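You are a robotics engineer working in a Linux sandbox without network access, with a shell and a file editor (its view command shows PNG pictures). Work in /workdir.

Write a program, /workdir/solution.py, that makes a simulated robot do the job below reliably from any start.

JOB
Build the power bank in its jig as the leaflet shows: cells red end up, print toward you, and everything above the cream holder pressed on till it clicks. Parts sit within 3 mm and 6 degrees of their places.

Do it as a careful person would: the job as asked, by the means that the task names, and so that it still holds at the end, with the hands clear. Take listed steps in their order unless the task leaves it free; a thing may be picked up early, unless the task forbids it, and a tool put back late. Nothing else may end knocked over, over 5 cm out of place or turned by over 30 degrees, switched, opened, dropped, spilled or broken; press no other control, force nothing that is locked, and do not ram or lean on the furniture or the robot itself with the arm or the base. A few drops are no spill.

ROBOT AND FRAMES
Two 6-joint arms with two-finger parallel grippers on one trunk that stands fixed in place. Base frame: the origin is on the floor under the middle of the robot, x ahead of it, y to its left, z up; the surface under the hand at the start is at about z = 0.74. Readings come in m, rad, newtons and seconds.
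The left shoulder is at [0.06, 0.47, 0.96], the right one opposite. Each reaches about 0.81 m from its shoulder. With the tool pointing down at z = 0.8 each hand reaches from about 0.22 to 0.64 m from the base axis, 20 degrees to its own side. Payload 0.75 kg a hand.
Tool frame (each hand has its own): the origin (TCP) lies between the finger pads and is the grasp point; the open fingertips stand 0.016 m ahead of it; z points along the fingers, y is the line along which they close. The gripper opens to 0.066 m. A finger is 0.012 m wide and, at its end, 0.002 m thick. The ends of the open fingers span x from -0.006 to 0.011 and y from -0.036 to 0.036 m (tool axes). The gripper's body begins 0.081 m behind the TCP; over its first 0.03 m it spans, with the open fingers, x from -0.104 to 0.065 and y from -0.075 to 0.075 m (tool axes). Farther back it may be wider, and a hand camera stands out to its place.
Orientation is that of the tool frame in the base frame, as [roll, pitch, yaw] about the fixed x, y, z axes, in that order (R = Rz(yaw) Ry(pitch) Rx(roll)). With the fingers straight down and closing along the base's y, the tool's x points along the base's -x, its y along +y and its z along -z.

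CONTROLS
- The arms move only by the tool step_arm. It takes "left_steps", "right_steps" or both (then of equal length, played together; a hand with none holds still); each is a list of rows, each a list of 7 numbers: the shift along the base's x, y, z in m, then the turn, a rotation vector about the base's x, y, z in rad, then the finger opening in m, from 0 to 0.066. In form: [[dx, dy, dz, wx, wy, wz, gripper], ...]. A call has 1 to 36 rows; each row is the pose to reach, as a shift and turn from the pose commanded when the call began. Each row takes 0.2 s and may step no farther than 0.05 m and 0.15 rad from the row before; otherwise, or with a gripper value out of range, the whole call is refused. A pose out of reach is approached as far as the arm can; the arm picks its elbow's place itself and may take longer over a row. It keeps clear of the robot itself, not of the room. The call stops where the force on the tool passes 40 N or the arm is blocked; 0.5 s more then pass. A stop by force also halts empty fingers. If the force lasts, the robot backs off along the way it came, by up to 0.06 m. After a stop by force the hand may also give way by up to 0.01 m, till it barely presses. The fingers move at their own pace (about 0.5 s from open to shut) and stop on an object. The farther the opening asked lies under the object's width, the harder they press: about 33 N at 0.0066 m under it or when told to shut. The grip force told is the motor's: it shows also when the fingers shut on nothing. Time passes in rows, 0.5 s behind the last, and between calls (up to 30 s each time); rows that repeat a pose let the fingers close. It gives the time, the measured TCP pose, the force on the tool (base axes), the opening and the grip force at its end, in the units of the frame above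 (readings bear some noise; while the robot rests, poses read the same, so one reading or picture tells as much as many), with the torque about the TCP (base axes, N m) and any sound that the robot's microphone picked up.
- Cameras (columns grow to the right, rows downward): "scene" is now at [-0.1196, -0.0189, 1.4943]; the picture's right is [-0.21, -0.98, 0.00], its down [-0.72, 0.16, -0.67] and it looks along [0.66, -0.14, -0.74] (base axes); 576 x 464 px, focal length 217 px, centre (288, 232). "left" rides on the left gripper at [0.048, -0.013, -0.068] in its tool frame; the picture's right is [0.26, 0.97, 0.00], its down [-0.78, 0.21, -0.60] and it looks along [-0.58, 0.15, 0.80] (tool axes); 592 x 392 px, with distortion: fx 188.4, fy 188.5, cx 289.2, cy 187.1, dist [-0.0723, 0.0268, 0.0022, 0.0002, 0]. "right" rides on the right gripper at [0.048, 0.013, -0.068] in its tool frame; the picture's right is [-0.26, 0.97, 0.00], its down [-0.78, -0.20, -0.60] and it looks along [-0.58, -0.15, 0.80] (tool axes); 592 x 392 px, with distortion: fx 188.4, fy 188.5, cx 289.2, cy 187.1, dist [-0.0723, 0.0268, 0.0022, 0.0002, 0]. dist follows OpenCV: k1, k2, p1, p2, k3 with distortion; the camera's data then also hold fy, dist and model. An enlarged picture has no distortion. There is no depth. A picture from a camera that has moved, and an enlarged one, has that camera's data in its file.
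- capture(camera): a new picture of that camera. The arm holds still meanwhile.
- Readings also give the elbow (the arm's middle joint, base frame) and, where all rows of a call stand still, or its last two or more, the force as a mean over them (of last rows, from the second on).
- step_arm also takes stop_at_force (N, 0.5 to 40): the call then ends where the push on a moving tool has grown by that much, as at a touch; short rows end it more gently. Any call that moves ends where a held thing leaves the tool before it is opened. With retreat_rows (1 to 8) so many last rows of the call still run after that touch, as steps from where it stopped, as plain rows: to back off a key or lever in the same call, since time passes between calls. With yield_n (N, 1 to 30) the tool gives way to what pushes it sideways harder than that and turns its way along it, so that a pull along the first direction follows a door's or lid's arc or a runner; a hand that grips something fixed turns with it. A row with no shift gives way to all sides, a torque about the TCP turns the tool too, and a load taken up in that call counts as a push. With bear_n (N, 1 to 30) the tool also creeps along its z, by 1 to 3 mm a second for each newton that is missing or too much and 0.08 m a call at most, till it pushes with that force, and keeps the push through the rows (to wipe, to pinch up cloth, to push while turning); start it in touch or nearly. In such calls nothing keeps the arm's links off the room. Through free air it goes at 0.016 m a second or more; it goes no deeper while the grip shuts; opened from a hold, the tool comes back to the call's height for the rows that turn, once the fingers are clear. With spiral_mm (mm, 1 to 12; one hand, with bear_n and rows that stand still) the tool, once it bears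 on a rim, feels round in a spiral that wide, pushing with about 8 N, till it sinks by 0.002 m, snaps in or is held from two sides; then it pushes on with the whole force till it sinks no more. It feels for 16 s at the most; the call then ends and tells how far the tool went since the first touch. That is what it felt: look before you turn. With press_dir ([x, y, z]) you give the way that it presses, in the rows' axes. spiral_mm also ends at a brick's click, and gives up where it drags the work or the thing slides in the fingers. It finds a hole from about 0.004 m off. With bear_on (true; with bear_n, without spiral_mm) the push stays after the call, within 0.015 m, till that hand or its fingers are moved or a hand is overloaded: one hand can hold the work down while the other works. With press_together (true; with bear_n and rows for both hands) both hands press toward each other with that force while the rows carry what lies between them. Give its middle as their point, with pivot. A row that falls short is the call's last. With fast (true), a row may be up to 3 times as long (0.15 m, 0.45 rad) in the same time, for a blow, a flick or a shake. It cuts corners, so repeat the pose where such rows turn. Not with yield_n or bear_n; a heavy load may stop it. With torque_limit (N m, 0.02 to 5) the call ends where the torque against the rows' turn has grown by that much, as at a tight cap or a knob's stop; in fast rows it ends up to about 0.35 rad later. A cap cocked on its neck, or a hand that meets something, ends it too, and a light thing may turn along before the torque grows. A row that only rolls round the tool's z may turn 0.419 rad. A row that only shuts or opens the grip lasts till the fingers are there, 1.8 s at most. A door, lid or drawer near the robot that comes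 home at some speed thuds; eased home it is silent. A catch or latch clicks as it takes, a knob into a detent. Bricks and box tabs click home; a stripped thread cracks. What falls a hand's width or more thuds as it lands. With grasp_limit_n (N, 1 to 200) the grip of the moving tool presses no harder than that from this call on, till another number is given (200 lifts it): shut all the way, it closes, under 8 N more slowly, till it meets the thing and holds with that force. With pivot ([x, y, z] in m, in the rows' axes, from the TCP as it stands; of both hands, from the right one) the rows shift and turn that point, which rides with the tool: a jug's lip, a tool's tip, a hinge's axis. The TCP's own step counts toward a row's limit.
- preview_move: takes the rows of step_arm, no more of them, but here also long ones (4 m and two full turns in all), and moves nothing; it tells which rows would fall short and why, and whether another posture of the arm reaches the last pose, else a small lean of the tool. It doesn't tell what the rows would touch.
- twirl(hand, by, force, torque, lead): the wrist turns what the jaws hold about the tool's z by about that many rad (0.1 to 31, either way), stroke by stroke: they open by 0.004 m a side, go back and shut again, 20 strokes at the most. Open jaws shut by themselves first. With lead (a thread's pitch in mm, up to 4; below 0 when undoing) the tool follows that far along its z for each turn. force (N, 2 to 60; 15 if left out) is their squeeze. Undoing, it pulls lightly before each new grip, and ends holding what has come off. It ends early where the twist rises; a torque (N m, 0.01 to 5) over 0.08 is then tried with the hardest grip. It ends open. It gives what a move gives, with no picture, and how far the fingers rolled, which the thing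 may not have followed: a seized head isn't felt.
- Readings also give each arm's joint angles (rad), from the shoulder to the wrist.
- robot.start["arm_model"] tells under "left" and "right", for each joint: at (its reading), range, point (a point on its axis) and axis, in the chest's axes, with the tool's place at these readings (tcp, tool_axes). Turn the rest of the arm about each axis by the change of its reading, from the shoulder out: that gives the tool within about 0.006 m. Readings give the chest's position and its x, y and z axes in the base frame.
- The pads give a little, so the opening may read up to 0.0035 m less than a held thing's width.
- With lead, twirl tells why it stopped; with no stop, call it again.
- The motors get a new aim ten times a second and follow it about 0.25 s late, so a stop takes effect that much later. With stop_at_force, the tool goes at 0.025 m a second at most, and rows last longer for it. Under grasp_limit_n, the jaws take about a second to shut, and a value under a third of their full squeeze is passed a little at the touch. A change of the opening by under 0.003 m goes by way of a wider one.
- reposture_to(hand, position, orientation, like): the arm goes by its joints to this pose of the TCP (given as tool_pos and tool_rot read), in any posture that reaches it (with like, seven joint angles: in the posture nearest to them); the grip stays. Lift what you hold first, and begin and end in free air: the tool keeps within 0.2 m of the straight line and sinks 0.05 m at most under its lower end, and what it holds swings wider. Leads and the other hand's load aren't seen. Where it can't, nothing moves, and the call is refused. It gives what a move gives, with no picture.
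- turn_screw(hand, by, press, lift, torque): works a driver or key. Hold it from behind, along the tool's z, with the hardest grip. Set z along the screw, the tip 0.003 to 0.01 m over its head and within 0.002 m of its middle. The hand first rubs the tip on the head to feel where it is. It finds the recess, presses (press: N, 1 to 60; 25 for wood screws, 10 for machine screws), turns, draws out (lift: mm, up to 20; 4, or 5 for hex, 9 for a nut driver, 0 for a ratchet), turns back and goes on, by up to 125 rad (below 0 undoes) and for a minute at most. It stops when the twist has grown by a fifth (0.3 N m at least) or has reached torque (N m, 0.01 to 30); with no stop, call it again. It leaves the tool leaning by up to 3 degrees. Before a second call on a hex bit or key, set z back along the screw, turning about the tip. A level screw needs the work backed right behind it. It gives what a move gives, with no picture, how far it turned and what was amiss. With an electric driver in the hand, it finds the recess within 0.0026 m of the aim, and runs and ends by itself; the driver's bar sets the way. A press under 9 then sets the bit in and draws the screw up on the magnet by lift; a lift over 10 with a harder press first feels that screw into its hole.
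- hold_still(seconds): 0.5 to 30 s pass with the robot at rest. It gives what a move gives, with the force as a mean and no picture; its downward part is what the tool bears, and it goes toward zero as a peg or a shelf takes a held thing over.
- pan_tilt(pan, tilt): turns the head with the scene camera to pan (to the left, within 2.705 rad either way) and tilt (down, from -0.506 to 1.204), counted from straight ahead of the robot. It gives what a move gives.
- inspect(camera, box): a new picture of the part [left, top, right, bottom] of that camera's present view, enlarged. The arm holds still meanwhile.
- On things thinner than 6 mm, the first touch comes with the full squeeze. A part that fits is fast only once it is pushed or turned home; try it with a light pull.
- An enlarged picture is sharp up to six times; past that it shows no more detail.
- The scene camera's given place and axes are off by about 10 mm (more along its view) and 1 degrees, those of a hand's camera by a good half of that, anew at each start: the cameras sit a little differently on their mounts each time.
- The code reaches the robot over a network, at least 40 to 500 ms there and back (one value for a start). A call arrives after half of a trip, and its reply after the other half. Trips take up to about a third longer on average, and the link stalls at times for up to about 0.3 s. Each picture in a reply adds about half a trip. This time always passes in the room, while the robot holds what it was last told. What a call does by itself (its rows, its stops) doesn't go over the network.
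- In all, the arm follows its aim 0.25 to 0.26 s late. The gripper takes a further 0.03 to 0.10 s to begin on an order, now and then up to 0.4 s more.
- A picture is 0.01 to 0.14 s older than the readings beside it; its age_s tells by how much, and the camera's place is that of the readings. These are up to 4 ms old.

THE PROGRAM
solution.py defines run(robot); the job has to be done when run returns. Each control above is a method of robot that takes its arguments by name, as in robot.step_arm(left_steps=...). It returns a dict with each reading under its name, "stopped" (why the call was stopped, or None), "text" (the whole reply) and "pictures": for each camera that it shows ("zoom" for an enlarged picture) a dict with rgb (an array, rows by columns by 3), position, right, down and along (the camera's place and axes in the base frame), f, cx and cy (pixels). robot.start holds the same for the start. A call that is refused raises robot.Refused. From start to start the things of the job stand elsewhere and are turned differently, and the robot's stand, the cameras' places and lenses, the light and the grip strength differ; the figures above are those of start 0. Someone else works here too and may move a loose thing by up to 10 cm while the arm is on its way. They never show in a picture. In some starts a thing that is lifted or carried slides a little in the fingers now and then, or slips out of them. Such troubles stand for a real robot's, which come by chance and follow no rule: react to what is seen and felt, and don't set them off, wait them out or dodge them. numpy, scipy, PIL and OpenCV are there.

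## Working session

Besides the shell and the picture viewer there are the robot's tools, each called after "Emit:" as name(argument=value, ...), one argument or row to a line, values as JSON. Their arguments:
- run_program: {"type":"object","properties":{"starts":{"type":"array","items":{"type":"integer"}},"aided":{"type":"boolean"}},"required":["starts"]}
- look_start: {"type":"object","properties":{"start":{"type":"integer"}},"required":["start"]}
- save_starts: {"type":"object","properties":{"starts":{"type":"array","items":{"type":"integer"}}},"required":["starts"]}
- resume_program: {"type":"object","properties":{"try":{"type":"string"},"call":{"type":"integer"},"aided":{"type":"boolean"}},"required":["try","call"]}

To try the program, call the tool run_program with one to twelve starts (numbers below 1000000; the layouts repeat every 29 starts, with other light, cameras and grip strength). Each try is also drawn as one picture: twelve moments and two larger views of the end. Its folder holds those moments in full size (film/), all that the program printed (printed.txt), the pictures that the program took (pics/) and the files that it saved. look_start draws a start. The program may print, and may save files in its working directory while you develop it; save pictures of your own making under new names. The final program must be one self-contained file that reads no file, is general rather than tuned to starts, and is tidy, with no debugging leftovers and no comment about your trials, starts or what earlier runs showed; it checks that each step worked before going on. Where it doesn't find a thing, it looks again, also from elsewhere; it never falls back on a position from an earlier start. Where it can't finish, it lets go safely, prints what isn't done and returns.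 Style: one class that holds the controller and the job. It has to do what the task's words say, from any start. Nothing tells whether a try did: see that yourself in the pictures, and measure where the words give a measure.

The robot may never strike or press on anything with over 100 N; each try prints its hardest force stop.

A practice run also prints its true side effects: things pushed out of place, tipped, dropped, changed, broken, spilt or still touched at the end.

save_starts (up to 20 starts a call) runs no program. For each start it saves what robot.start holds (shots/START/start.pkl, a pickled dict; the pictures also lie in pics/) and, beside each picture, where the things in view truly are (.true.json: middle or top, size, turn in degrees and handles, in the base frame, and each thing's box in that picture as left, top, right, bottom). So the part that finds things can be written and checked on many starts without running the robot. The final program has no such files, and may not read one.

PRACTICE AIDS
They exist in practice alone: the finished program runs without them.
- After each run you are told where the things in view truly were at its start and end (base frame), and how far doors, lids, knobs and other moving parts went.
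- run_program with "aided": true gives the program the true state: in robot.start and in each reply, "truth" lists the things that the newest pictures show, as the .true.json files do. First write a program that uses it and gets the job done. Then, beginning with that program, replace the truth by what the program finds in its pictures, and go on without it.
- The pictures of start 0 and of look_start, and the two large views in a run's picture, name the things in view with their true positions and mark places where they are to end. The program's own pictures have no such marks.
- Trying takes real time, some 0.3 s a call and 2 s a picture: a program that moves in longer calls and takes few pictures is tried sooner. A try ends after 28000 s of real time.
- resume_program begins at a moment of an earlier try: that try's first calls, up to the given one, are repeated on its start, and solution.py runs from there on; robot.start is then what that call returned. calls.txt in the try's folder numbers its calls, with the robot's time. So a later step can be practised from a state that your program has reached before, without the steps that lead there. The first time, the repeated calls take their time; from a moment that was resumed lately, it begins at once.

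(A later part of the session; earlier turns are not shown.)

```bash
cd /workdir/src; cat d_arm.py e_parts.py
```

```text
# ---------------------------------------------------------------- arms and hands
# Joint angles are kept as the right arm counts them; the left arm's readings are mirrored.

AXES = (Z, Y, Y, Z, Y, Z)
LINKS = np.array([(0, 0, 0), (0.05955, 0, 0.3), (0, 0, 0.3), (0, 0, 0), (0, 0, 0), (0, 0, 0.1997)])
LOWEST = np.array([-3.054, -1.815, 0.197, -3.054, -1.833, -3.054])
HIGHEST = np.array([3.054, 1.222, 3.107, 3.054, 2.199, 3.054])
READ = [0, 1, 3, 4, 5, 6]
STIFFNESS = np.array([43, 265, 227, 10, 37, 10.4])
# How far a joint's aim must lead it, in rad: for the weight that it bears (per N m), and for friction.
SAG = np.array([0, 3.15, 2.3, 17, 12, 30]) * 1e-3
DRAG = np.array([3.5, 4, 8, 3.5, 2, 4]) * 1e-3
LOADED_DRAG = np.array([0, 1.25, 0, 0, 0, 0]) * 1e-3
WIDEST = 0.066
MOUNT = pose(Rotation.from_matrix([[-0.2557, -0.776, -0.5766], [0.9668, -0.2052, -0.1526], [0, -0.5964, 0.8027]]).as_matrix(), (0.0475, 0.0127, -0.068))
PAD = np.array([2.2, 0, 16]) * MM
TIP_EDGES = np.array([(-2.8, 0, 16), (7.1, 0, 16), (2.2, -2, 16), (2.2, 2, 16)]) * MM
# Sections of a finger (y counts outward from the gap) and of the hand behind it: z, x and y spans.
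FINGER = (((16, (-2.8, 7.1), (0, 2)), (-40, (-22.6, 17.8), (5.7, 26.6))),
          ((-40, (-24, 24), (5.7, 29)), (-81, (-32, 33), (5.7, 40))))
PALM = (((-81, (-22, 33), (-75, 75)), (-110, (-22, 33), (-75, 75))),
        ((-85, (-104, -22), (-25, 25)), (-135, (-104, -22), (-25, 25))),
        ((-62, (40, 65), (-26, 26)), (-90, (33, 65), (-26, 26))),
        ((-110, (-38, 38), (-40, 40)), (-230, (-35, 35), (-35, 35))))


def chain(joints):
    """The tool's pose, and each joint's axis and a point on it, in the shoulder's frame."""
    rot, at = np.broadcast_to(np.eye(3), joints.shape[:-1] + (3, 3)), np.zeros(joints.shape[:-1] + (3,))
    axes, points = [], []
    for angle, axis, link in zip(np.moveaxis(joints, -1, 0), AXES, LINKS):
        axes.append(rot @ axis)
        points.append(at)
        rot = rot @ turn(np.multiply.outer(angle, axis))
        at = at + rot @ link
    return pose(rot, at), np.stack(axes, -2), np.stack(points, -2)


def jacobian(joints, point=(0, 0, 0)):
    """How a point of the tool shifts and turns with each joint."""
    tool, axes, points = chain(joints)
    return np.vstack([np.cross(axes, carry(tool, point) - points).T, axes.T])


def weight_torques(joints):
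    tool, axes, points = chain(joints)
    loads = ((2, 0.8, 0.7 * points[2]), (3, 0.75, 0.45 * points[2] + 0.55 * points[3]), (6, 0.7, carry(tool, [-0.012, 0, -0.11])))
    return sum(9.81 * mass * (np.cross(centre - points, -Z) * axes).sum(1) * (np.arange(6) < bearers) for bearers, mass, centre in loads)


def joint_solutions(tool):
    """Both wrist postures that give a tool pose in the shoulder's frame; NaN where it is too far."""
    wrist = tool[..., :3, 3] - LINKS[5, 2] * tool[..., :3, 2]
    upper, fore, kink = np.linalg.norm(LINKS[1]), LINKS[2, 2], np.arctan2(LINKS[1, 0], LINKS[1, 2])
    cosine = (np.square(wrist).sum(-1) - upper ** 2 - fore ** 2) / (2 * upper * fore)
    bend = np.arccos(np.clip(cosine, -1, 1))
    swing = np.arctan2(wrist[..., 1], wrist[..., 0])
    lean = np.arctan2(np.hypot(wrist[..., 0], wrist[..., 1]), wrist[..., 2]) - np.arctan2(fore * np.sin(bend), upper + fore * np.cos(bend))
    rest = turn(np.multiply.outer(-lean - bend, Y)) @ turn(np.multiply.outer(-swing, Z)) @ tool[..., :3, :3]
    both = [np.stack([swing, lean - kink, bend + kink, np.arctan2(s * rest[..., 1, 2], s * rest[..., 0, 2]),
                      s * np.arccos(np.clip(rest[..., 2, 2], -1, 1)), np.arctan2(s * rest[..., 2, 1], -s * rest[..., 2, 0])], -1) for s in (1, -1)]
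    return np.where((cosine < 1)[..., None, None], np.stack(both, -2), np.nan)


def leeway(joints):
    """How far a posture is from the joints' limits and from a straight elbow or wrist; 0.3 is well enough."""
    limits = np.minimum(joints - LOWEST, HIGHEST - joints).min(-1)
    return np.nan_to_num(np.minimum(np.minimum(4 * limits, joints[..., 2] - LOWEST[2]), 2 * np.abs(joints[..., 4]) - 0.1), nan=-1)


def joints_for(tool, counted, shift, angle):
    """The joint angles that agree best with a read tool pose and with the coarser joint readings."""
    weight = np.linalg.inv(spread(shift, angle))
    rows = jacobian(counted)
    return counted + np.linalg.solve(rows.T @ weight @ rows + np.eye(6) / 0.0007 ** 2, rows.T @ weight @ offset(chain(counted)[0], tool))


def section_solid(sections, side=1, gap=0.0):
    return solid([(x, side * (y + gap), z) for z, xs, ys in sections for x in xs for y in ys], None, 0.5)


def fingers_shape(width):
    """The fingers at an opening, with the edges that the hand's own camera sees."""
    gap, pieces = width / MM / 2, []
    for side in (-1, 1):
        pieces += [section_solid(sections, side, gap) for sections in FINGER]
        back, front, outer = (np.array(ends) * [1, side, 1] + side * gap * Y for ends in (
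            [(-2.8, -0.1, 16), (-19.1, 4.45, -30)], [(7.15, 0, 16), (15.75, 4.95, -30)], [(7, 1.95, 16), (16.15, 22.2, -30)]))
        inside, top = unit([0, -side, -0.1]), unit([1, 0, 0.3])
        pieces += [line(*back, inside, unit([-1, 0, 0.25])), line(*front, inside, top),
                   line(*outer, top, unit([0, side, 0.35])), line(back[0], front[0], inside, Z)]
    return shape(pieces)


def skin(sections, first, last):
    """Points on a solid's front and sides, from first to last mm apart, each with the margin it needs."""
    near, far = (np.array([z, *xs, *ys], float) for z, xs, ys in sections)
    rows, along = [], 0.0
    while along < 1.001:
        z, x0, x1, y0, y1 = near + along * (far - near)
        step = first + along * (last - first)
        xs, ys = np.linspace(x0, x1, count(x1 - x0 + step, step)), np.linspace(y0, y1, count(y1 - y0 + step, step))
        rows += [(x, y, z, 0.3 * (step - 2.5)) for x in xs for y in ys if along == 0 or x in (x0, x1) or y in (y0, y1)]
        along += step / (near[0] - far[0])
    return np.array(rows) * MM


def fingertip_poses(points, way, tilt, roll):
    """Tool poses that lean by tilt toward a bearing, with the shut fingers' lowest edge at the points; and that edge."""
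    rot = turn(np.outer(way, Z)) @ turn(np.outer(np.pi - tilt, Y)) @ turn(np.outer(roll, Z))
    tips = TIP_EDGES[(rot[:, 2] @ TIP_EDGES.T).argmin(1)]
    return pose(rot, points - (rot @ tips[..., None])[..., 0]), tips


PALM_SHAPE = shape([section_solid(sections) for sections in PALM])
WRIST_SHAPE = shape(box(130, 130, (-280, -140), None)[-1:])
FOREARM_SHAPE = shape(box(80, 80, (-40, 330), None)[-1:])
FINGER_SKIN = np.vstack([skin(FINGER[0], 2.5, 10), skin(FINGER[1], 16, 20)])
PALM_SKIN = np.vstack([skin(sections, step, step) for sections, step in zip(PALM, (20, 20, 14, 30))])
SKIN = np.vstack([FINGER_SKIN, FINGER_SKIN * [1, -1, 1, 1], PALM_SKIN])
SWAY = np.repeat([0.5, -0.5, 0], [len(FINGER_SKIN), len(FINGER_SKIN), len(PALM_SKIN)])


def hand_gaps(tools, widths, solids):
    """How far hands at these poses and openings stay from the solids."""
    local = SKIN[:, :3] + np.multiply.outer(np.multiply.outer(widths, SWAY), Y)
    return (distances(carry(tools, local), solids) - SKIN[:, 3]).min(-1)
# ---------------------------------------------------------------- the station and the parts
# The station's frame has its origin on the mat under the middle of the jig, x to the robot's right,
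# y away from it and z up. A part's frame lies the same way when it is seated, with z = 0 at its foot.

TABLE = -8 * MM
AREA = np.array([(-0.6, -0.45), (0.6, 0.18)])
CELL_SPOTS = [(x, y) for y in (22, -22) for x in (-39, -13, 13, 39)]
PORTS = (-37, -17, 3)

BASE = shape(
    box(116, 68, (3.6, 22), "black", 0.1), *[bore(x, y, 22, 19.05) for x, y in CELL_SPOTS],
    *[rod(x, 0, (22, 56), 7.6, "black", 0, (1,)) + rod(x, 0, (56, 68), 4.5, "black", 0, ()) for x in (-52.5, 52.5)])
STATION = shape(
    box(800, (-215, 105), (-8, -0.1), "mat", 1),
    *[box(x, 84, (0, 3.3), "silver", 0.1) for x in both_sides(63.6, 72)],
    *[box(x, y, (0, 3.3), "silver", 0.1) for x in both_sides(30, 63.6) for y in both_sides(38.9, 46)],
    *[box(around(-282, 196), around(y, 32), (0, 16), "grey", 0.3) for y in (-110, -175)],
    *[box(around(-190, 84), around(y, 20), (0, 14), "grey", 0.3) + bore(-216, y, 14, 5.7) + bore(-164, y, 14, 5.7) for y in (20, -40)],
    box(around(-70, 80), around(-160, 26), (0, 10), "grey", 0.3), window(-70, -160, 10, 25.2, 5.7),
    box(around(45, 32), around(-160, 26), (0, 10), "grey", 0.3), window(45, -160, 10, 14, 5.2),
    *[box(around(x, 26), around(-170, 20), (0, 12), "grey", 0.3) + window(x, -170, 12, 13.3, 5.6) for x in (115, 160, 205)],
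    *[box(around(x, 7), around(-15, 70), (0, 7), "black", 0.3) for x in (-361, -309)],
    box(116, 68, (3.6, 22), "black", 0.1), *[bore(x, y, 22, 19.05) for x, y in CELL_SPOTS])
MAT, FIXTURES = shape(STATION.solids[:1]), shape(STATION.solids[1:])
# The table, the leaflet and the walls; the platform that bears the arms is given in the robot's frame.
ROOM = shape(*[box(*spans, None)[-1:] for spans in ((1800, (-700, 400), (-200, -8)), ((-262, 245), (121, 220), (-8, 330)),
                                                    ((-900, -700), (-700, 400), (-8, 900)), (1800, (290, 400), (-8, 900)))])
WALLS = shape(ROOM.solids[1:])
PLATFORM = shape(box((-300, 185), 1300, (700, 840), None)[-1:])

SHAPES = dict(
    cell=shape(rod(0, 0, (0, 65), 18.5, "teal", 2.5), patch(20, 20, (55.5, 61.5), "red"), disc(65.15, 13.9, "red"), disc(65.15, 6.6, "silver"), patch(14, 14, 1, None, True)),
    holder=shape(box(114, 66, (0, 7), "cream"), box(39.8, 13.9, (7, 16.8), "cream"), window(0, 0, 16.8, 25, 5.2),
                 *[bore(x, y, 7, 19.9) for x, y in CELL_SPOTS], *[bore(x, 0, 7, 5.7) for x in (-52.5, 52.5)],
                 *[bore(x, y, 7, 4.5) for x in (-26, 26) for y in (-22, 22)]),
    rail=shape(box(100, 12, (12.5, 21), "red", 0.8), *[rod(x, 0, (0.4, 12.5), 3.8, "silver", 1, (-1,)) for x in (-26, 26)],
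               *[window(x, 0, 12.2, 9, 9, -1, "silver") + bore(x, 0, 21, 4) for x in (-39, -13, 13, 39)]),
    board=shape(box(96, 27, (7.1, 8.6), "green"), box(24, 4.5, (0, 7.1), "black"),
                *[box(around(x, 14.4), 7, (8.6, 23), "silver") + window(x, 0, 23, 12.7, 4.9) for x in PORTS],
                box(around(24, 18), 7.7, (8.6, 15.7), "black"), box(around(41.8, 6.5), 6.5, (8.6, 13.1), "silver"),
                rod(41.8, 0, (13.1, 24.7), 3.2, "black", 1, (1,))),
    display=shape(box(20, 18, (6.5, 15.5), "white", 0.7), box(12, 3.5, (0, 6.5), "gold", 0.4), window(0, 0, 15.5, 17.8, 15.85, 1, "black"),
                  window(0, -6.4, 15.5, 15.8, 1.4, 1, "azure")),
    shell=shape(*[box(124, y, (0, 88), "slate") for y in both_sides(35, 38)], *[box(x, 76, (0, 88), "slate") for x in both_sides(59, 62)]),
    lid=shape(box(124, 76, (5, 8), "black", 0.2), box(117, 69, (0, 5), "black"), box(55, around(19.2, 11), (5, 21.5), "black", 3),
              *[window(x, 0, 8, 15.7, 8.5) for x in PORTS], window(23.9, 0, 8, 18.8, 16.5), bore(41.6, 0, 8, 11.8)),
    button=shape(rod(0, 0, (0, 14), 10, "orange", 0.9)),
    plug=shape(box(16, 9, (12, 20), "white", 0.8), box(12, 4.6, (0.5, 12), "white", 0.2)))


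ROUND = pose(turn(np.outer(np.arange(0, 360, 15) * DEG, Z)))
HALF_TURN = ROUND[12]
STRIPE = np.array([(x, -6.4, 15.5) for x in np.linspace(-7, 7, 15)]) * MM
PRINT = np.array([(x, -38, z) for z in range(44, 62, 2) for x in np.linspace(-30, 30, 100)]) * MM
UPRIGHT, ON_FRONT, ON_BACK, ON_TOP = pose(turn(np.outer(np.array([0, 90, -90, 180]) * DEG, X)))
ON_LEFT, ON_RIGHT = pose(turn(np.outer(np.array([-90, 90]) * DEG, Y)))
# The ways in which a loose part may lie, as turns in degrees from upright.
TILTS = {name: [a * X for a in about_x] + [a * Y for a in about_y] for name, about_x, about_y in (
    ("cell", (0, 90, 180), ()), ("holder", (0,), ()), ("rail", (0, 90, 180), ()), ("board", (0, 30, -30, 130, -130, 180), ()),
    ("display", (0, 50, -50, 90, -90, 180), (50, -50, 90, -90)), ("shell", (0,), ()), ("lid", (0,), ()), ("button", (0, 90), ()), ("plug", (0, 85, 180), (85,)))}
# Where the fingertips press a part home.
PRESSES = dict(rail=[(-26, 0, 21), (26, 0, 21)], board=[(3, 0, 23)], display=[(0, 0, 15.5)], shell=[(0, -36.5, 88), (0, 36.5, 88)],
               lid=[(0, -12, 8)], button=[(0, 0, 14)], plug=[(0, 0, 20)])
SPARES = np.array([2.2, 4, 7]) * MM
LEANS = pose(turn(np.outer(np.array([0, 4, 8, 12]) * DEG, X)))
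# Where a grasp does not fit as it is, it may be taken higher, or turned about the vertical: rise, twist and cost.
EASINGS = [(rise * MM, twist * DEG, 2 * rise + (twist != 0) * 6 + abs(twist) / 6) for twist in (0, 15, -15, 30, -30, 45, -45) for rise in (0, 1.5, 3)]
# The stroke that finds a way in: how far under the rim, how much of SHORT and how much of the slope.
STROKE = ((-2.5, 1, 1), (0, 1, 1), (2, 1, 1), (3.5, 0.8, 1), (5, 0.6, 1), (6, 0.3, 0.9), (7, 0, 0.6), (8, 0, 0.3))
AWKWARD = 24
TRIES = 6
RUN_IN, LIFT, HOVER, SHORT = 40 * MM, 40 * MM, 12 * MM, 1.8 * MM


def gap_cost(gaps):
    return np.where(gaps > -1.2 * MM, 10 * np.exp(-np.maximum(gaps / (1.2 * MM), -1)), np.inf)


def cheapest(costs, most=25):
    order = np.argsort(costs)[:most]
    return order[np.isfinite(costs[order])]


def pinch(at, axis, width, bite=2, cost=0.0, skews=(0,), angles=range(0, 360, 15), shallow=False):
    """Grasps, from all sides, that close along an axis on a point; the tips pass it by bite.

    In a shallow grasp it is the tips' lowest corner that comes to the point."""
    rows = []
    for angle in angles:
        z = turn(axis * angle * DEG) @ (X if axis is Z else -Z)
        for y in (axis, -axis):
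            for skew in skews:
                rot = np.column_stack([np.cross(y, z), y, z]) @ turn(X * skew * DEG)
                tip = TIP_EDGES[int(rot[2, 0] < 0)] if shallow else PAD
                rows.append((pose(rot, np.array(at) * MM + rot @ (bite * MM * Z - tip)), width * MM, cost + 0.1 * abs(skew)))
    return rows


def part(name, seats, entries, release, slopes, turns, rests, *pinches):
    """What there is to know of a kind of part.

    It has to find its way in at the entries, in mm over the seat, with its foot sloping by so many degrees along x and y;
    from release mm it may be let go. It looks alike after its turns, and lies safely on its rests."""
    body = SHAPES[name]
    grasps, widths, costs = map(np.array, zip(*[row for rows in pinches for row in rows]))
    own = placed((body, EYE))
    free, dense = hand_gaps(grasps, widths, own) > -1.2 * MM, surface(body, 3000).points
    for width in set(widths):
        free[widths == width] &= distances(carry(inverse(grasps[widths == width]), dense), placed((fingers_shape(width), EYE)), MM).min(1) > -0.7 * MM
    end_on = (np.linalg.norm(carry(grasps, MOUNT[:3, 3] * [1, 0, 1])[:, :2], axis=1) < 0.018) & (body.size[2] > 3 * body.size[0])
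    grasps, widths, costs = grasps[free], widths[free], (costs + 2 * end_on)[free]
    room = [np.min([hand_gaps(grasps @ pose(at=-back * Z), np.minimum(widths + 2 * spare, WIDEST), own) for back in (0, 0.008, 0.02)], 0) for spare in SPARES]
    attitudes = []
    for m in (pose(turn(np.outer(np.arange(0, 360, 7.5 if body.size.max() > 0.03 else 15) * DEG, Z)))[:, None] @ pose(turn(np.array(TILTS[name]) * DEG))).reshape(-1, 4, 4):
        if not attitudes or apart(Record(turns=turns), m, np.array(attitudes)).min() > 4 * DEG:
            attitudes.append(m)
    return Record(name=name, presses=PRESSES.get(name, []), attitudes=np.array(attitudes), colour=body.solids[0].colour, shape=body, seats=pose(at=np.array(seats) * MM), entries=np.array(entries) * MM, release=release * MM, slopes=np.array(slopes) * DEG, turns=turns, rests=rests,
                  grasps=grasps, widths=widths, costs=costs, passes={}, room=np.array(room), points=np.vstack([s.corners for s in body.solids] + [body.edges[::4, :3], surface(body, 150).points]),
                  middle=body.middle, size=body.size, skin=surface(body, 500))


HALF, SLANTS = range(0, 181, 15), (-75, -60, -45, 45, 60, 75)
CELL = part("cell", [(x, y, 4) for x, y in CELL_SPOTS], [18], 8, (3, 4), ROUND, [UPRIGHT],
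            *[pinch((0, 0, z), X, 18.5, bite, angles=HALF) for z, bite in ((57, 3), (36, 4), (14, 4))])
HOLDER = part("holder", [(0, 0, 56)], [13], 5, (0, 0), ROUND[::12], [UPRIGHT],
              pinch((0, 0, 13.5), X, 39.8, 1), *[pinch((x, 0, 13.5), Y, 13.9, 1, cost=0.02 * x) for x in (0, 13)])
RAIL = part("rail", [(0, y, 56.8) for y in (22, -22)], [5.8], 3, (0, 0), ROUND[::12], [ON_FRONT, ON_TOP],
            pinch((44, 0, 18), Y, 12, cost=1, skews=(0, -5, 5)), *[pinch((x, 0, 17.5), Y, 12, cost=0.015 * x) for x in (0, 26)],
            *[pinch((x, 0, 16.7), Z, 8.8, cost=0.015 * x) for x in (0, 13, 41)])
BOARD = part("board", [(0, 0, 65.7)], [7], 3, (1.5, 5), ROUND[:1], [UPRIGHT],
             pinch((-17, 0, 19), X, 54.4, 1), *[pinch((x, 0, 17.5), Y, 7, cost=0.015 * abs(x)) for x in PORTS],
             *[pinch((x, 0, 7.85), Y, 27, 4, cost=1) for x in (-30, 30)], *[pinch((x, y, 7.85), Z, 1.5, 1, cost=1.5) for x in (-30, 30) for y in (-9, 9)])
DISPLAY = part("display", [(24, 0, 75.4)], [6], 3, (3, 5), ROUND[:1], [ON_FRONT, ON_BACK, ON_TOP, ON_LEFT, ON_RIGHT],
               pinch((0, 0, 12), X, 20, 0), pinch((0, 0, 10.5), X, 20, 0, 0.5, angles=SLANTS, shallow=True), pinch((0, 0, 12), Y, 18, 0), pinch((0, 0, 2.5), Y, 3.5, cost=1), *[pinch((0, y, 10.7), Z, 9.5, 0, cost=1) for y in (-6, 6)])
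SHELL = part("shell", [(0, 0, 3.6)], [60, 18.4], 8, (0, 0), ROUND[:1], [UPRIGHT],
             *[pinch((x, y, 79), X, 3, cost=0.03 * abs(y)) for x in (-60.5, 60.5) for y in (-18, 0, 18)],
             *[pinch((x, y, 79), Y, 3, cost=0.03 * abs(x)) for x in (-30, 0, 30) for y in (-36.5, 36.5)])
LID = part("lid", [(0, 0, 86.6)], [5], 3, (1.5, 2), ROUND[:1], [UPRIGHT],
           pinch((0, 19.2, 16), X, 55, 1), *[pinch((x, 19.2, 16), Y, 11, cost=0.02 * abs(x)) for x in (-18, 0, 18)])
BUTTON = part("button", [(41.8, 0, 82.4)], [12], 8, (3, 4), ROUND, [UPRIGHT, ON_TOP],
              pinch((0, 0, 10), X, 10, angles=HALF), pinch((0, 0, 5), X, 10, angles=HALF), pinch((0, 0, 7), Z, 14, 1, cost=1, angles=(0,)))
PLUG = part("plug", [(x, 0, 83.6) for x in PORTS], [5], 4, (3, 5), ROUND[::12], [ON_FRONT, ON_TOP],
            pinch((0, 0, 16.5), X, 16, 1), pinch((0, 0, 16.5), X, 16, 0.5, 2, angles=SLANTS, shallow=True), pinch((0, 0, 16), Y, 9, 1), pinch((0, 0, 4), Y, 4.7, 1, cost=1), pinch((0, 0, 10), Z, 19.7, 1, cost=1))
PARTS = (CELL, HOLDER, RAIL, BOARD, DISPLAY, SHELL, LID, BUTTON, PLUG)
```

```bash
cd /workdir/src; cat f_job.py
```

```text
# ---------------------------------------------------------------- the controller

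LEARNING = np.array([0.5, 0.6, 0.35, 0.15, 0.15, 0.15])
PARKED = np.array([-0.15, -0.45, 1.75, 0, 1.6, 0])


class Snag(Exception):
    """A step did not work out."""


class PowerBankBuilder:
    def __init__(self, robot):
        self.robot = robot
        self.random = np.random.default_rng(0)
        self.arms = [self.new_arm("right", 1), self.new_arm("left", -1)]
        self.lenses = robot.start["pictures"]
        self.room = pose(turn(Z * np.pi / 2), (-0.065, -0.6225, -0.748))
        self.head = EYE
        self.things = []
        self.mat_colours = {}
        self.most_found = np.inf
        self.latched = False
        self.note(robot.start)

    # ------------------------------------------------------------ talking to the robot

    @staticmethod
    def new_arm(name, side):
        mirror = np.diag([1, side, 1, 1]) @ MOUNT @ np.diag([side, 1, 1, 1])
        return Record(name=name, signs=np.array([side, 1, 1, side, 1, side]), shoulder=np.array([0.06, -0.47 * side, 0.96]),
                      mount=mirror, eye=mirror, base=EYE, bias=np.zeros(6), sightings=[], trim=np.zeros((2, 6)), ways=np.zeros(6),
                      width=WIDEST, held=None)

    def note(self, reply):
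        """Takes in a reply's readings."""
        heard = reply.get("heard") or ""
        if "snap" in heard or "pop" in heard:
            self.latched = heard.rfind("snap") > heard.rfind("pop")
        for arm in self.arms:
            if arm.name + "_tool_pos" in reply:
                rot = Rotation.from_euler("xyz", reply[arm.name + "_tool_rot"]).as_matrix()
                arm.counted = np.array(reply[arm.name + "_joint angles"])[READ] * arm.signs
                arm.joints = joints_for(pose(rot, reply[arm.name + "_tool_pos"] - arm.shoulder), arm.counted, 0.08 * MM, 0.002)
                arm.opening = reply[arm.name + "_gripper_width"]
                if arm.held:
                    arm.held.pose = self.tool(arm) @ inverse(arm.grasp)
        return reply

    def call(self, control, mover=None, aim=None, **arguments):
        """Runs one of the robot's controls, keeping track of the moving arm's aim and of what the hands hold."""
        reply = self.note(getattr(self.robot, control)(**arguments))
        stopped = reply.get("stopped") or ""
        if mover:
            mover.aim = mover.joints if "commanded pose is now" in stopped else aim
        for arm in self.arms:
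            if arm.held and arm.opening < 0.6 * arm.grip_width - MM:
                thing, arm.held = arm.held, None
                self.forget(thing)
                raise Snag("the %s slipped out of the fingers" % thing.part.name)
        if "commanded pose is now" in stopped:
            raise Snag("the %s arm was %s" % (mover.name, stopped.split(";")[0]))
        return reply

    def other(self, arm):
        return self.arms[arm is self.arms[0]]

    def tool(self, arm, joints=None):
        """The tool's true pose in the station's frame."""
        return arm.base @ chain((arm.joints if joints is None else joints) + arm.bias)[0]

    def postures(self, arm, tools):
        return joint_solutions(inverse(arm.base) @ tools) - arm.bias

    def posture_near(self, arm, tools, joints):
        """Of the two postures for each tool pose, the one nearer to these joints."""
        both = self.postures(arm, tools)
        first = np.abs(both[..., 0, :] - joints).sum(-1) < np.abs(both[..., 1, :] - joints).sum(-1)
        return np.where(first[..., None], both[..., 0, :], both[..., 1, :])

    # ------------------------------------------------------------ moving

    def lead(self, arm, joints, ways):
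        """How far the joints' aims must lead them so that they move these ways (-1 to 1)."""
        torques = weight_torques(joints)
        trim = np.where(ways > 0, arm.trim[1], arm.trim[0])
        return ways * (DRAG + LOADED_DRAG * np.abs(torques)) - SAG * torques + np.abs(ways) * trim

    def play(self, arm, aims, width=None):
        """Plays joint aims as rows of step_arm; the fingers take up a new opening in the last row."""
        stops = np.vstack([arm.aim, aims])
        tools = chain(stops)[0]
        strides = np.linalg.norm(offset(tools[:-1], tools[1:]).reshape(-1, 2, 3), axis=2) / [0.04, 0.12]
        aims = np.vstack([np.linspace(a, b, int(stride.max()) + 2)[1:] for a, b, stride in zip(stops, stops[1:], strides)])
        while len(aims) > 36:
            self.play(arm, aims[:30])
            aims = aims[30:]
        rows = np.c_[offset(chain(arm.aim)[0], chain(aims)[0]), np.full(len(aims), arm.width)]
        arm.width = rows[-1, 6] = arm.width if width is None else float(np.clip(width, 0, WIDEST))
        return self.call("step_arm", arm, aims[-1], **{arm.name + "_steps": rows.tolist()})

    def grip(self, arm, width):
        self.play(arm, [arm.aim], width)

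    def relax(self, arm, width=None):
        """Takes the strain off the joints, so that the arm neither creeps nor bears on anything."""
        arm.ways = np.zeros(6)
        self.play(arm, [arm.joints + self.lead(arm, arm.joints, arm.ways)] * (1 if width is None else 4), width)

    def swing(self, arm, joints, splits=2):
        """Goes to a posture through free air, in shorter swings if the robot refuses a long one."""
        ways = np.sign(joints - arm.joints)
        aim = np.clip(joints + self.lead(arm, joints, 0.7 * ways), LOWEST + 0.005, HIGHEST - 0.005)
        tool = chain(aim)[0]
        try:
            self.call("reposture_to", arm, aim, hand=arm.name, position=(tool[:3, 3] + arm.shoulder).tolist(),
                      orientation=Rotation.from_matrix(tool[:3, :3]).as_euler("xyz").tolist(), like=np.insert(aim * arm.signs, 2, 0).tolist())
            arm.ways = ways
            arm.trim *= 0.5
        except self.robot.Refused:
            if splits:
                for stop in ((arm.joints + joints) / 2, joints):
                    self.swing(arm, stop, splits - 1)
            else:
                rows = int(np.abs(joints - arm.joints).sum() / 0.06) + 2
                self.follow(arm, np.linspace(arm.joints, joints, min(rows, 35))[1:], learn=False)

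    def follow(self, arm, path, width=None, learn=True):
        """Leads the joints along a path, taking up each joint's slack where it turns back."""
        start = last = arm.joints
        lag, aims, driven = arm.aim - arm.joints, [], np.zeros(6, bool)
        for joints in path:
            moving = np.abs(joints - last) > 0.0005
            arm.ways = np.where(moving, np.sign(joints - last), arm.ways)
            driven |= moving
            lag = np.where(driven, self.lead(arm, joints, arm.ways), lag)
            if not aims:
                aims.append(start + lag)
            aims.append(joints + lag)
            last = np.where(moving, joints, last)
        reply = self.play(arm, aims, width)
        if learn:
            missing = LEARNING * np.clip(arm.aim - arm.joints - self.lead(arm, arm.joints, arm.ways), -0.008, 0.008)
            telling = np.maximum(np.abs(arm.joints - start), np.abs(last - start)) > 0.003
            arm.trim[(arm.ways > 0).astype(int), np.arange(6)] += np.where(driven & telling, missing, 0)
        return reply

    def straight(self, arm, start, goal, pace):
        """The joint path from a posture straight to a tool pose, in steps of pace metres at most."""
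        begin = self.tool(arm, start)
        step = offset(begin, goal)
        rows = int(np.clip(np.ceil(max(np.linalg.norm(step[:3]), 0.2 * np.linalg.norm(step[3:])) / pace), 1, 34))
        return self.posture_near(arm, nudged(begin, np.outer(np.arange(1, rows + 1) / rows, step)), start)

    def glide(self, arm, goal, pace=8 * MM, width=None, learn=True):
        path = self.straight(arm, arm.joints, goal, pace)
        if leeway(path).min() < 0:
            raise Snag("the way leads out of reach")
        return self.follow(arm, path, width, learn)

    def settle(self, arm, goal, tolerance, point=PAD, tries=4, lever=0.0):
        """Corrects the arm until a point of the tool is where the goal has it, within a tolerance along x, y and z.

        With a lever, all that lies so far from the point has to be about as near."""
        scale = np.r_[np.broadcast_to(tolerance, 3), [1.2 * MM / max(lever, 0.048)] * 3]
        for attempt in range(tries + 1):
            tool = self.tool(arm)
            miss = np.r_[carry(goal, point) - carry(tool, point), offset(tool, goal)[3:]] / scale
            if np.linalg.norm(miss) < 1 or attempt == tries:
                return np.linalg.norm(miss)
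            rows = np.kron(np.eye(2), arm.base[:3, :3]) @ jacobian(arm.joints + arm.bias, point) / scale[:, None]
            self.follow(arm, [arm.joints + np.linalg.solve(rows.T @ rows + np.eye(6) / 0.025 ** 2, rows.T @ miss)])

    def arm_solids(self, arm):
        """The hand, the forearm and what the hand holds, as (shape, pose) pairs."""
        _, axes, points = chain(arm.joints + arm.bias)
        forearm = arm.base @ pose(np.column_stack([np.cross(axes[2], axes[3]), axes[2], axes[3]]), points[2])
        return self.hand_solids(arm) + [(FOREARM_SHAPE, forearm)] + ([(arm.held.part.shape, arm.held.pose)] if arm.held else [])

    def put(self, thing, m):
        """Takes a thing to be at this pose, also within the hand that holds it."""
        thing.pose = m
        for arm in self.arms:
            if arm.held is thing:
                arm.grasp = inverse(m) @ self.tool(arm)

    def lying(self, but=None):
        """The things that no hand holds, as (shape, pose) pairs."""
        return [(thing.part.shape, thing.pose) for thing in self.things if thing is not but and all(thing is not arm.held for arm in self.arms)]

    def obstacles(self, but=None, arm=None):
        """All that is in a hand's way; with an arm, the other arm too."""
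        return placed((ROOM, EYE), (PLATFORM, self.room), (STATION, EYE), (BASE, EYE), *self.lying(but), *(self.arm_solids(self.other(arm)) if arm else []))

    def arm_gaps(self, arm, joints, solids):
        """How far the arm and its load stay from the solids in these postures."""
        tools, _, points = chain(joints + arm.bias)
        tools, points = arm.base @ tools, carry(arm.base, points)
        forearm = points[:, 2:3] + np.linspace(0, 1, 8)[:, None] * (points[:, 3:4] - points[:, 2:3])
        gaps = np.minimum(hand_gaps(tools, arm.opening, solids), distances(forearm, solids, 0.07).min(1) - 0.045)
        if arm.held:
            gaps = np.minimum(gaps, distances(carry(tools @ inverse(arm.grasp), arm.held.part.points), solids).min(1))
        return gaps

    def way_to(self, arm, goal, solids):
        """Postures by way of which the arm gets to the goal without touching anything."""
        start = arm.joints
        ends = self.arm_gaps(arm, np.array([start, goal]), solids)
        tips = self.tool(arm, np.array([start, goal]))[:, :3, 3]

        def free(a, b, margin):
            path = np.linspace(a, b, int(np.abs(b - a).max() / 0.04) + 3)
            away = np.linalg.norm(self.tool(arm, path)[:, None, :3, 3] - tips, axis=2)
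            return (self.arm_gaps(arm, path, solids) > np.minimum((ends - MM + 0.12 * away).min(1), margin)).all()

        def raised(joints, by):
            return np.clip(joints + by * np.array([0, -1, 0.25, 0, 0, 0]), LOWEST + 0.05, HIGHEST - 0.05)

        for margin in (16 * MM, 8 * MM):
            routes = [[], [raised((start + goal) / 2, 0.2)], [raised((start + goal) / 2, 0.45)]]
            routes += [[raised(start, by), raised(goal, by)] for by in (0.12, 0.25, 0.5, 0.8)]
            routes += [[raised(end, self.random.uniform(0.05, 0.7)) + self.random.normal(0, 0.12, 6) * [1, 0, 1, 1, 1, 0] for end in (start, goal)] for _ in range(25)]
            for route in routes:
                stops = np.clip([start] + route + [goal], LOWEST, HIGHEST)
                if all(free(a, b, margin) for a, b in zip(stops, stops[1:])):
                    return stops
        raise Snag("there is no free way for the %s arm" % arm.name)

    def travel(self, arm, goal):
        """Takes the arm to a posture, in swings that stay near straight lines."""
        stops = self.way_to(arm, goal, self.obstacles(arm=arm))
        for a, b in zip(stops, stops[1:]):
            for pieces in range(1, 6):
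                tips = self.tool(arm, np.linspace(a, b, 8 * pieces + 1))[:, :3, 3]
                bows = np.array([tips[8 * i:8 * i + 9] - np.linspace(tips[8 * i], tips[8 * i + 8], 9) for i in range(pieces)])
                if np.linalg.norm(bows, axis=2).max() < 0.13 and bows[..., 2].min() > -0.03:
                    break
            for joints in np.linspace(a, b, pieces + 1)[1:]:
                self.swing(arm, joints)

    def park(self, arm):
        if np.abs(arm.joints - PARKED).max() > 0.1:
            self.travel(arm, PARKED)

    # ------------------------------------------------------------ looking

    def hand_solids(self, arm):
        return [(body, self.tool(arm)) for body in (fingers_shape(arm.opening), PALM_SHAPE)]

    def look(self, arm, points=None):
        """A picture from a hand's camera (the scene camera, without an arm), enlarged to frame the points."""
        name = arm.name if arm else "scene"
        lens = self.lenses[name]
        size = np.array(lens["rgb"].shape[1::-1])
        low, high = np.zeros(2), size
        if points is not None:
            local = carry(inverse(self.tool(arm) @ arm.eye if arm else self.head), points.reshape(-1, 3))
            flat = np.clip(local[:, :2] / np.maximum(local[:, 2:], 0.01), -1.6, 1.6)
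            k1, k2 = lens.get("dist", (0, 0))[:2]
            square = np.square(flat).sum(1, keepdims=True)
            pixels = np.clip(lens["f"] * flat * (1 + k1 * square + k2 * square ** 2) + [lens["cx"], lens["cy"]], 0, size)
            span = size * np.clip((np.ptp(pixels, axis=0) / size).max(), 1 / 6, 1)
            low = np.clip((pixels.min(0) + pixels.max(0) - span) / 2, 0, size - span)
            high = low + span
        pic = picture(self.call("inspect", camera=name, box=np.r_[low, high].round().astype(int).tolist())["pictures"]["zoom"])
        if arm:
            arm.joints = joints_for(shifted(pic.pose @ inverse(arm.mount), -arm.shoulder), arm.counted, 0.08 * MM, 0.001)
        pic.pose = self.tool(arm) @ arm.eye if arm else self.head
        pic.hands = [body for each in self.arms for body in self.arm_solids(each)[:1 if each is arm else 3]]
        pic.name, pic.blockers = name, placed(*pic.hands).planes
        return pic

    def look_at(self, arm, thing, also=np.zeros((0, 3))):
        """A picture of a thing and of some more points, with all that may hide the thing."""
        middle = carry(thing.pose, thing.part.middle)
        pic = self.look(arm, np.vstack([middle + (carry(thing.pose, thing.part.points) - middle) * 1.15, middle + 0.02 * np.r_[np.eye(3), -np.eye(3)], also]))
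        pic.blockers = np.vstack([placed(*pic.hands, *self.lying(thing), (BASE, EYE)).planes, placed((FIXTURES, EYE)).planes])
        return pic

    def vantages(self, arm, target, distance, zeniths=(0, 50 * DEG), n=1500):
        """Postures from which the hand's camera sees a point above the fingertips."""
        zenith, azimuth, roll = self.random.uniform([zeniths[0], -np.pi, -np.pi], [zeniths[1], np.pi, np.pi], (n, 3)).T
        rot = turn(np.outer(azimuth, Z)) @ turn(np.outer(np.pi + zenith, Y)) @ turn(np.outer(roll, Z))
        cameras = pose(rot @ turn(-0.38 * X), target - distance * rot[:, :, 2])
        joints = self.postures(arm, cameras @ inverse(arm.eye)).reshape(-1, 6)
        return joints[leeway(joints) > 0.4]

    # ------------------------------------------------------------ calibration

    def find_station(self):
        """Finds the station with the scene camera, and so where the robot stands."""
        told = picture(self.lenses["scene"]).pose
        for cover in (spread([0.05, 0.03, 0.01], [0.02, 0.02, 0.03]), spread(0.005, 0.01)):
            self.head = self.room @ told
            self.stand()
            pic = self.look(None, STATION.corners[0] * 1.1)
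            found = locate(STATION, EYE, pic, cover, 20000)
            self.head = inverse(found.pose) @ self.head
            step = offset(found.pose, EYE)
            self.room = pose(turn(step[5] * Z), step[:3] * [1, 1, 0]) @ self.room
        self.stand()
        pic.pose = self.head
        self.balance(pic)
        return found

    def stand(self):
        for arm in self.arms:
            arm.base = self.room @ pose(at=arm.shoulder)

    def find_fingers(self, arm):
        """Finds how the hand's camera sits, from the fingers in its pictures."""
        found = Record(pose=EYE, cover=about(spread(6 * MM, 0.008), EYE, arm.mount[:3, 3]))
        for width in (0.03, WIDEST):
            self.grip(arm, width)
            pic = self.look(arm, carry(self.tool(arm), np.array([(0, y, z) for y in (-0.04, 0.04) for z in (-0.025, 0.03)])))
            pic.pose, pic.blockers = arm.mount, pic.blockers[:0]
            found = locate(fingers_shape(arm.opening), found.pose, pic, found.cover + spread(0.2 * MM, 0.001), 4000)
        arm.eye = inverse(found.pose) @ arm.mount
        arm.fingers = inverse(arm.eye), np.linalg.inv(np.linalg.cholesky(found.cover + spread(0.2 * MM, 0.002)))
        return found

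    def sight_station(self, arm):
        """Takes the station in the hand camera's view as one more measurement of the arm."""
        pic = self.look(arm)
        doubt = 0.15 if len(arm.sightings) > 3 else 1
        found = locate(STATION, EYE, pic, about(spread(0.015 * doubt, 0.04 * doubt), EYE, pic.pose[:3, 3]), 5000)
        if found.match > 0.45 and found.seen > 80:
            self.balance(pic)
            cover = found.cover + about(spread(0.3 * MM, 0.0015), EYE, pic.pose[:3, 3])
            arm.sightings.append((arm.joints, inverse(pic.pose) @ found.pose, np.linalg.inv(np.linalg.cholesky(cover))))
            self.adjust(arm)
        return found

    def adjust(self, arm):
        """Fits the joints' zeros, the camera's mount and the shoulder's place to all sightings."""
        joints, stations, weights = map(np.array, zip(*arm.sightings))
        eye, base = inverse(arm.fingers[0]), self.room @ pose(at=arm.shoulder)
        usual = np.array([0.01] * 3 + [0.04] * 3 + [0.015, 0.015, 0.004, 0.004, 0.004, 0.02])

        def misfit(p):
            arm.bias, arm.base, arm.eye = p[:6], nudged(base, p[6:12]), nudged(EYE, p[12:]) @ eye
            misses = weights @ offset(EYE, self.tool(arm, joints) @ arm.eye @ stations)[..., None]
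            return np.r_[misses.ravel(), p[:12] / usual, arm.fingers[1] @ p[12:]]

        return misfit(least_squares(misfit, np.zeros(18), loss="soft_l1", f_scale=2, x_scale=0.01, diff_step=None, max_nfev=30).x)

    def calibrate(self, arm):
        side = arm.signs[0]
        for x, y in ((150, -150), (0, 0), (50, -100), (-50, -150), (0, 0), (150, -100), (-70, -100), (0, -50)):
            target = np.array([x if side > 0 else -x - 180, y, 0]) * MM
            joints = self.vantages(arm, target, 0.3)
            tools = self.tool(arm, joints)
            joints = joints[(carry(tools, SKIN[::4, :3])[..., 2].min(1) > 0.14) & (hand_gaps(tools, WIDEST, placed((ROOM, EYE))) > 0.015)]
            novelty = np.min([np.linalg.norm(np.sin((joints - before[0]) / 2), axis=1) for before in arm.sightings or [(PARKED,)]], axis=0)
            self.swing(arm, joints[np.argmax(novelty - 0.08 * np.abs(joints - arm.joints).sum(1))])
            self.sight_station(arm)
        self.swing(arm, PARKED)

    def prepare(self):
        self.stand()
        for arm in self.arms:
            self.swing(arm, PARKED)
        print(round(self.find_station().match, 2), self.room[:3, 3])  #D
        for arm in self.arms:
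            found = self.find_fingers(arm)
            self.calibrate(arm)
            arm.home = arm.base
            print(arm.name, round(found.match, 2), len(arm.sightings), round(self.adjust(arm).std(), 2))  #D
        self.midline = np.mean([arm.home[0, 3] for arm in self.arms])
```

```bash
cd /workdir/src; cat g_plan.py
```

```text
    # ------------------------------------------------------------ planning grasps
    # A part gets from grasp to grasp by being set down on the table or by being handed over.
    # Costs stand for risk; they are infinite for what can't be done.

    def reach_costs(self, arm, *tools):
        """The cost of passing through these tool poses, for both wrist postures."""
        joints = self.postures(arm, np.array(tools))
        room = np.where(np.abs(np.diff(joints, axis=0)).max((0, -1)) < 0.9, leeway(joints).min(0), 0)
        return np.where(room > 0.1, (0.3 / np.maximum(room, 0.1)) ** 2, np.inf)

    def pick_costs(self, arm, tools, widths, room, solids):
        """The cost of coming to these tool poses and of lifting from them, and the opening to come with."""
        back = tools @ pose(at=-RUN_IN * Z)
        costs = self.reach_costs(arm, back, tools, shifted(tools, LIFT * Z)).min(-1)
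        ok = np.flatnonzero(np.isfinite(costs) & (carry(tools, PALM_SHAPE.corners.reshape(-1, 3))[..., 2].min(1) > TABLE))
        run_in = np.minimum(*[hand_gaps(tools[ok] @ pose(at=-by * Z), widths[ok] + 2 * SPARES[1], solids) for by in (0.015, RUN_IN)])
        ok, run_in = ok[run_in > -MM], run_in[run_in > -MM]
        openings = np.minimum(widths[ok] + 2 * SPARES[:, None], WIDEST)
        risks = np.array([gap_cost(np.minimum(hand_gaps(tools[ok], opening, solids), run_in)) + gap_cost(own[ok]) for opening, own in zip(openings, room)])
        total, best = np.full(len(tools), np.inf), widths.copy()
        total[ok], best[ok] = costs[ok] + risks.min(0), openings[risks.argmin(0), np.arange(len(ok))]
        return total, best

    def pick_table(self, arm, part, poses, solids):
        """pick_costs for the part at each of these poses, each of its like turns and each grasp."""
        tools = (poses[:, None] @ part.turns)[:, :, None] @ part.grasps
        repeats = len(poses) * len(part.turns)
        costs, openings = self.pick_costs(arm, tools.reshape(-1, 4, 4), np.tile(part.widths, repeats), np.tile(part.room, repeats), solids)
        return costs.reshape(tools.shape[:3]), openings.reshape(tools.shape[:3])

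    @staticmethod
    def slope(arm, part):
        """The turn that makes the far corner of the part's foot its lowest."""
        return np.cross(Z, np.r_[part.slopes * np.sign(-arm.base[:2, 3]), 0])

    def seat_costs(self, arm, part, seat, grasps, widths, solids):
        """The poses in which the part may enter its seat (turned alike, leaning), and their cost with each grasp."""
        goals = (seat @ LEANS[:, None] @ part.turns).reshape(-1, 4, 4)
        tools = (goals[:, None] @ grasps).reshape(-1, 4, 4)
        sloping = (nudged(goals, np.r_[(part.entries[0] + HOVER / 2) * Z, self.slope(arm, part)])[:, None] @ grasps).reshape(-1, 4, 4)
        costs = 3 * self.reach_costs(arm, shifted(tools, part.release / 2 * Z), sloping, shifted(sloping, -HOVER * Z)).min(-1)
        ok = np.flatnonzero(np.isfinite(costs))
        openings, high = np.tile(widths, len(goals))[ok] + 2 * SPARES[0], shifted(tools[ok], part.release * Z)
        costs[ok] += gap_cost(np.minimum(*[hand_gaps(high @ pose(at=-by * Z), openings, solids) for by in (0, 0.012)]))
        costs[ok] += 0.15 * gap_cost(np.maximum(hand_gaps(tools[ok], openings, solids), 0)) + 1.5 * (1 - tools[ok, 2, 0])
        return goals, costs.reshape(len(goals), -1) + 40 * np.abs(goals[:, 1:2, 2])

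    @staticmethod
    def pass_costs(part, grasps, widths, taken):
        """The cost of handing the part from these grasps to the part's grasp number taken, for each like turn."""
        tools = (inverse(part.turns @ part.grasps[taken])[:, None] @ grasps).reshape(-1, 4, 4)
        ok = np.flatnonzero(tools[:, 2, 2] < 0.35)
        taker = placed((fingers_shape(part.widths[taken] + 2 * SPARES[1]), EYE), (fingers_shape(part.widths[taken]), EYE), (PALM_SHAPE, EYE), (WRIST_SHAPE, EYE))
        costs = np.full(len(tools), np.inf)
        costs[ok] = 3 + 2 * gap_cost(np.minimum(*[hand_gaps(tools[ok], np.tile(widths, len(part.turns))[ok] + by, taker) for by in (0, 2 * SPARES[0])]) - MM)
        costs[ok] += 1 + tools[ok, 2, 2]
        return costs.reshape(len(part.turns), -1)

    def free_spot(self, part, arm=None):
        """A place on the table as far as may be from all things: between the arms, or out of the way before one of them."""
        spots = np.array([(x, y, 0) for x in np.arange(-0.12, 0.121, 0.02) for y in np.arange(-0.35, -0.245, 0.02)])
        spots[:, 0] += 0.3 * self.midline + 0.7 * arm.base[0, 3] if arm else self.midline
        things = np.array([carry(m, body.middle) for body, m in self.lying()] + [Z + Y])
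        sizes = np.array([body.size.max() / 2 for body, _ in self.lying()] + [0])
        clear = (np.linalg.norm(spots[:, None, :2] - things[:, :2], axis=2) - sizes).min(1) - part.size.max() / 2
        reach = np.max([np.linalg.norm(spots[:, :2] - each.base[:2, 3], axis=1) for each in ([arm] if arm else self.arms)], 0)
        return spots[np.argmax(np.minimum(clear, 0.04) + 0.3 * np.minimum(clear, 0.14) - 0.5 * np.maximum(reach, 0.53) - 0.1 * np.abs(spots[:, 1] + 0.3))]

    def resting_places(self, part, spot):
        """The part's safe poses on the table at a spot."""
        places = (ROUND[:, None] @ np.array(part.rests).reshape(-1, 4, 4))[:1 if len(part.turns) > 2 else None].reshape(-1, 4, 4)
        at = spot - carry(places, part.middle)
        at[:, 2] = TABLE - carry(places, part.points)[..., 2].min(1, initial=1)
        return shifted(places, at)

    def chart(self, thing, seat):
        """For each hand and grasp, what it still costs to get the thing to the seat."""
        part, solids = thing.part, self.obstacles(thing)
        places = self.resting_places(part, self.free_spot(part))
        rest = np.array([self.pick_table(arm, part, places, solids)[0].min(1) for arm in self.arms])
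        values = np.array([self.seat_costs(arm, part, seat, part.grasps, part.widths, solids)[1].min(0) for arm in self.arms]) + part.costs
        for _ in range(3):
            from_rest = 3 + (rest + values[:, None]).min((0, 2))
            better = (rest + from_rest[:, None]).min(1, initial=np.inf)
            for giver in (0, 1):
                for taken in cheapest(values[1 - giver]):
                    if taken not in part.passes:
                        part.passes[taken] = self.pass_costs(part, part.grasps, part.widths, taken).min(0)
                    better[giver] = np.minimum(better[giver], part.passes[taken] + values[1 - giver, taken])
            values = np.minimum(values, better + part.costs)
        return Record(seat=seat, solids=solids, values=values, places=places, from_rest=3 + (rest + values[:, None]).min((0, 2)))

    def eased_costs(self, arm, thing, grasps, rise, twist):
        """pick_costs for a hand that is raised, and turned so that its fingers turn the thing as they close; with its poses."""
        part, tools, solids = thing.part, shifted(thing.pose @ grasps, rise * Z), self.obstacles(thing)
        widths, room = np.tile(part.widths, len(part.turns)), np.tile(part.room, len(part.turns))
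        pivots = carry(tools, PAD)
        swings = shifted(pose(turn(twist * Z)), pivots - pivots @ turn(twist * Z).T)
        if twist:
            widths = widths / np.cos(twist) + 0.012 * np.tan(abs(twist))
            costs, openings = self.pick_costs(arm, swings @ tools, widths, np.tile(SPARES[:, None], len(tools)), self.obstacles())
            costs[widths > 0.5 * part.size.max()] = np.inf
            for i in np.flatnonzero(np.isfinite(costs)):
                costs[i] += gap_cost(distances(carry(swings[i] @ thing.pose, part.points) + 4 * MM * Z, solids).min())
        else:
            costs, openings = self.pick_costs(arm, tools, widths, room, solids)
        costs[(np.abs(tools[:, 2, 1]) > 0.3) & bool(rise or twist)] = np.inf
        return costs, openings, inverse(thing.pose) @ tools, inverse(thing.pose) @ swings @ tools

    def best_pick(self, thing, values):
        """The cheapest way to take up a thing that lies somewhere, given what each hand and grasp still cost after it."""
        part, best = thing.part, Record(cost=np.inf)
        grasps = (part.turns[:, None] @ part.grasps).reshape(-1, 4, 4)
        for rise, twist, cost in EASINGS:
            for arm, value in zip(self.arms, values):
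                if best.cost > value.min() + cost + 1 and not (twist and part.turns is ROUND):
                    costs, openings, held, aims = self.eased_costs(arm, thing, grasps, rise, twist)
                    costs += cost + np.tile(value, len(part.turns)) + self.random.uniform(0, thing.mishaps, costs.shape)
                    i = costs.argmin()
                    if costs[i] < best.cost:
                        best = Record(cost=costs[i], arm=arm, grasp=held[i], aim=aims[i], width=part.widths[i % len(part.widths)], opening=openings[i])
        return best

    def best_rake(self, thing):
        """The hand and the first and last tool poses of a stroke in which the shut fingertips draw a thing nearer."""
        part, solids, best = thing.part, self.obstacles(thing), Record(cost=np.inf)
        points = carry(thing.pose, part.points)
        along, tilt, way, roll, length = np.mgrid[-0.4:0.41:0.2, 25:56:5, -30:31:15, 0:181:180, 0.03:0.091:0.02].reshape(5, -1)
        for arm in self.arms:
            hooks = carry(thing.pose, part.middle + np.outer(along, X) * part.size[0] * (part.size[0] > 0.05))
            way_out = np.arctan2(*(hooks - arm.base[:3, 3]).T[1::-1]) + way * DEG
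            ahead = turn(np.outer(way_out, Z))[..., 0]
            starts = hooks + 0.02 * ahead
            ends = starts - (length[:, None] + 0.01) * ahead
            starts[:, 2] = ends[:, 2] = points[:, 2].min() + 4 * MM
            first, last = (fingertip_poses(spots, way_out, tilt * DEG, roll * DEG)[0] for spots in (starts, ends))
            costs = self.reach_costs(arm, shifted(first, 0.025 * Z), first, last).min(-1) + 0.1 * tilt + 0.02 * np.abs(way) - 100 * length - 5 * np.abs(along)
            for i in cheapest(costs, 200):
                gap = hand_gaps(shifted(first[i], np.linspace(0, ends[i] - starts[i], 6)), 0, solids).min()
                follow = np.exp(-np.linalg.norm(points - hooks[i], axis=1) ** 2 / 0.06 ** 2)[:, None] * length[i] * -ahead[i]
                costs[i] += gap_cost(gap) + gap_cost(min(distances(points + share * follow + 4 * MM * Z, solids).min() for share in (0.5, 1)))
                if costs[i] < best.cost:
                    best = Record(cost=costs[i], arm=arm, first=first[i], last=last[i])
        return best

    def best_move(self, arm, chart):
        """What best to do next with the thing that the arm holds: seat it, set it down or hand it over."""
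        part, grasp, width = arm.held.part, arm.grasp[None], np.array([arm.grip_width])
        goals, costs = self.seat_costs(arm, part, chart.seat, grasp, width, chart.solids)
        options = [Record(cost=costs.min(), action="seat", goal=goals[costs.argmin()])]
        goals = (chart.places[:, None] @ part.turns).reshape(-1, 4, 4)
        if len(goals):
            costs = self.pick_costs(arm, shifted(goals @ grasp, MM * Z), width.repeat(len(goals)), np.tile(SPARES[:, None], len(goals)), chart.solids)[0]
            costs += chart.from_rest.repeat(len(part.turns))
            options.append(Record(cost=costs.min(), action="rest", goal=goals[costs.argmin()]))
        values = chart.values[int(arm is self.arms[0])]
        for taken in cheapest(values, 60):
            costs = self.pass_costs(part, grasp, width, taken)[:, 0] + values[taken] + self.random.uniform(0, arm.held.mishaps)
            taking = part.turns[costs.argmin()] @ part.grasps[taken]
            options.append(Record(cost=costs.min(), action="pass", grasp=taking, aim=taking, width=part.widths[taken],
                                  opening=min(part.widths[taken] + 2 * SPARES[1], WIDEST)))
        for option in sorted(options, key=lambda option: option.cost)[:12]:
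            if option.action == "pass":
                option.goal = self.meeting(arm, option.grasp)
            if np.isfinite(option.cost) and option.goal is not None:
                return option
        raise Snag("there is no way on with the %s" % part.name)

    def meeting(self, giver, grasp):
        """A pose of the held thing, low over the table, at which both hands can hold it; None if there is none."""
        part, taker, solids = giver.held.part, self.other(giver), self.obstacles()
        poses = pose(Rotation.random(6000, rng=self.random).as_matrix())
        spots = self.free_spot(part) + self.random.uniform([-0.02, -0.03, 0.05], [0.02, 0.03, 0.24], (len(poses), 3))
        poses, costs = shifted(poses, spots - carry(poses, part.middle)), 12 * spots[:, 2]
        for arm, g in ((giver, giver.grasp), (taker, grasp)):
            tools = poses @ g
            joints = np.nan_to_num(self.postures(arm, tools))
            costs += (self.reach_costs(arm, tools, tools @ pose(at=-RUN_IN * Z)) + 0.08 * np.abs(joints - arm.joints).sum(-1)).min(-1)
            costs += 2 * np.maximum(tools[:, 2, 2], 0) + np.maximum(tools[:, 0, 2] * arm.signs[0], -0.3)
            costs[carry(tools, PALM_SHAPE.corners.reshape(-1, 3))[..., 2].min(1) < TABLE + 0.015] = np.inf
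        best = poses[cheapest(costs, 250)]
        if len(best):
            gaps = np.min([hand_gaps(best @ g @ pose(at=-by * Z), WIDEST, solids) for g in (giver.grasp, grasp) for by in (0, RUN_IN)]
                          + [distances(carry(best, part.points), solids).min(1)], 0)
            return next(iter(best[gaps > 0.015]), None)
        return None
```

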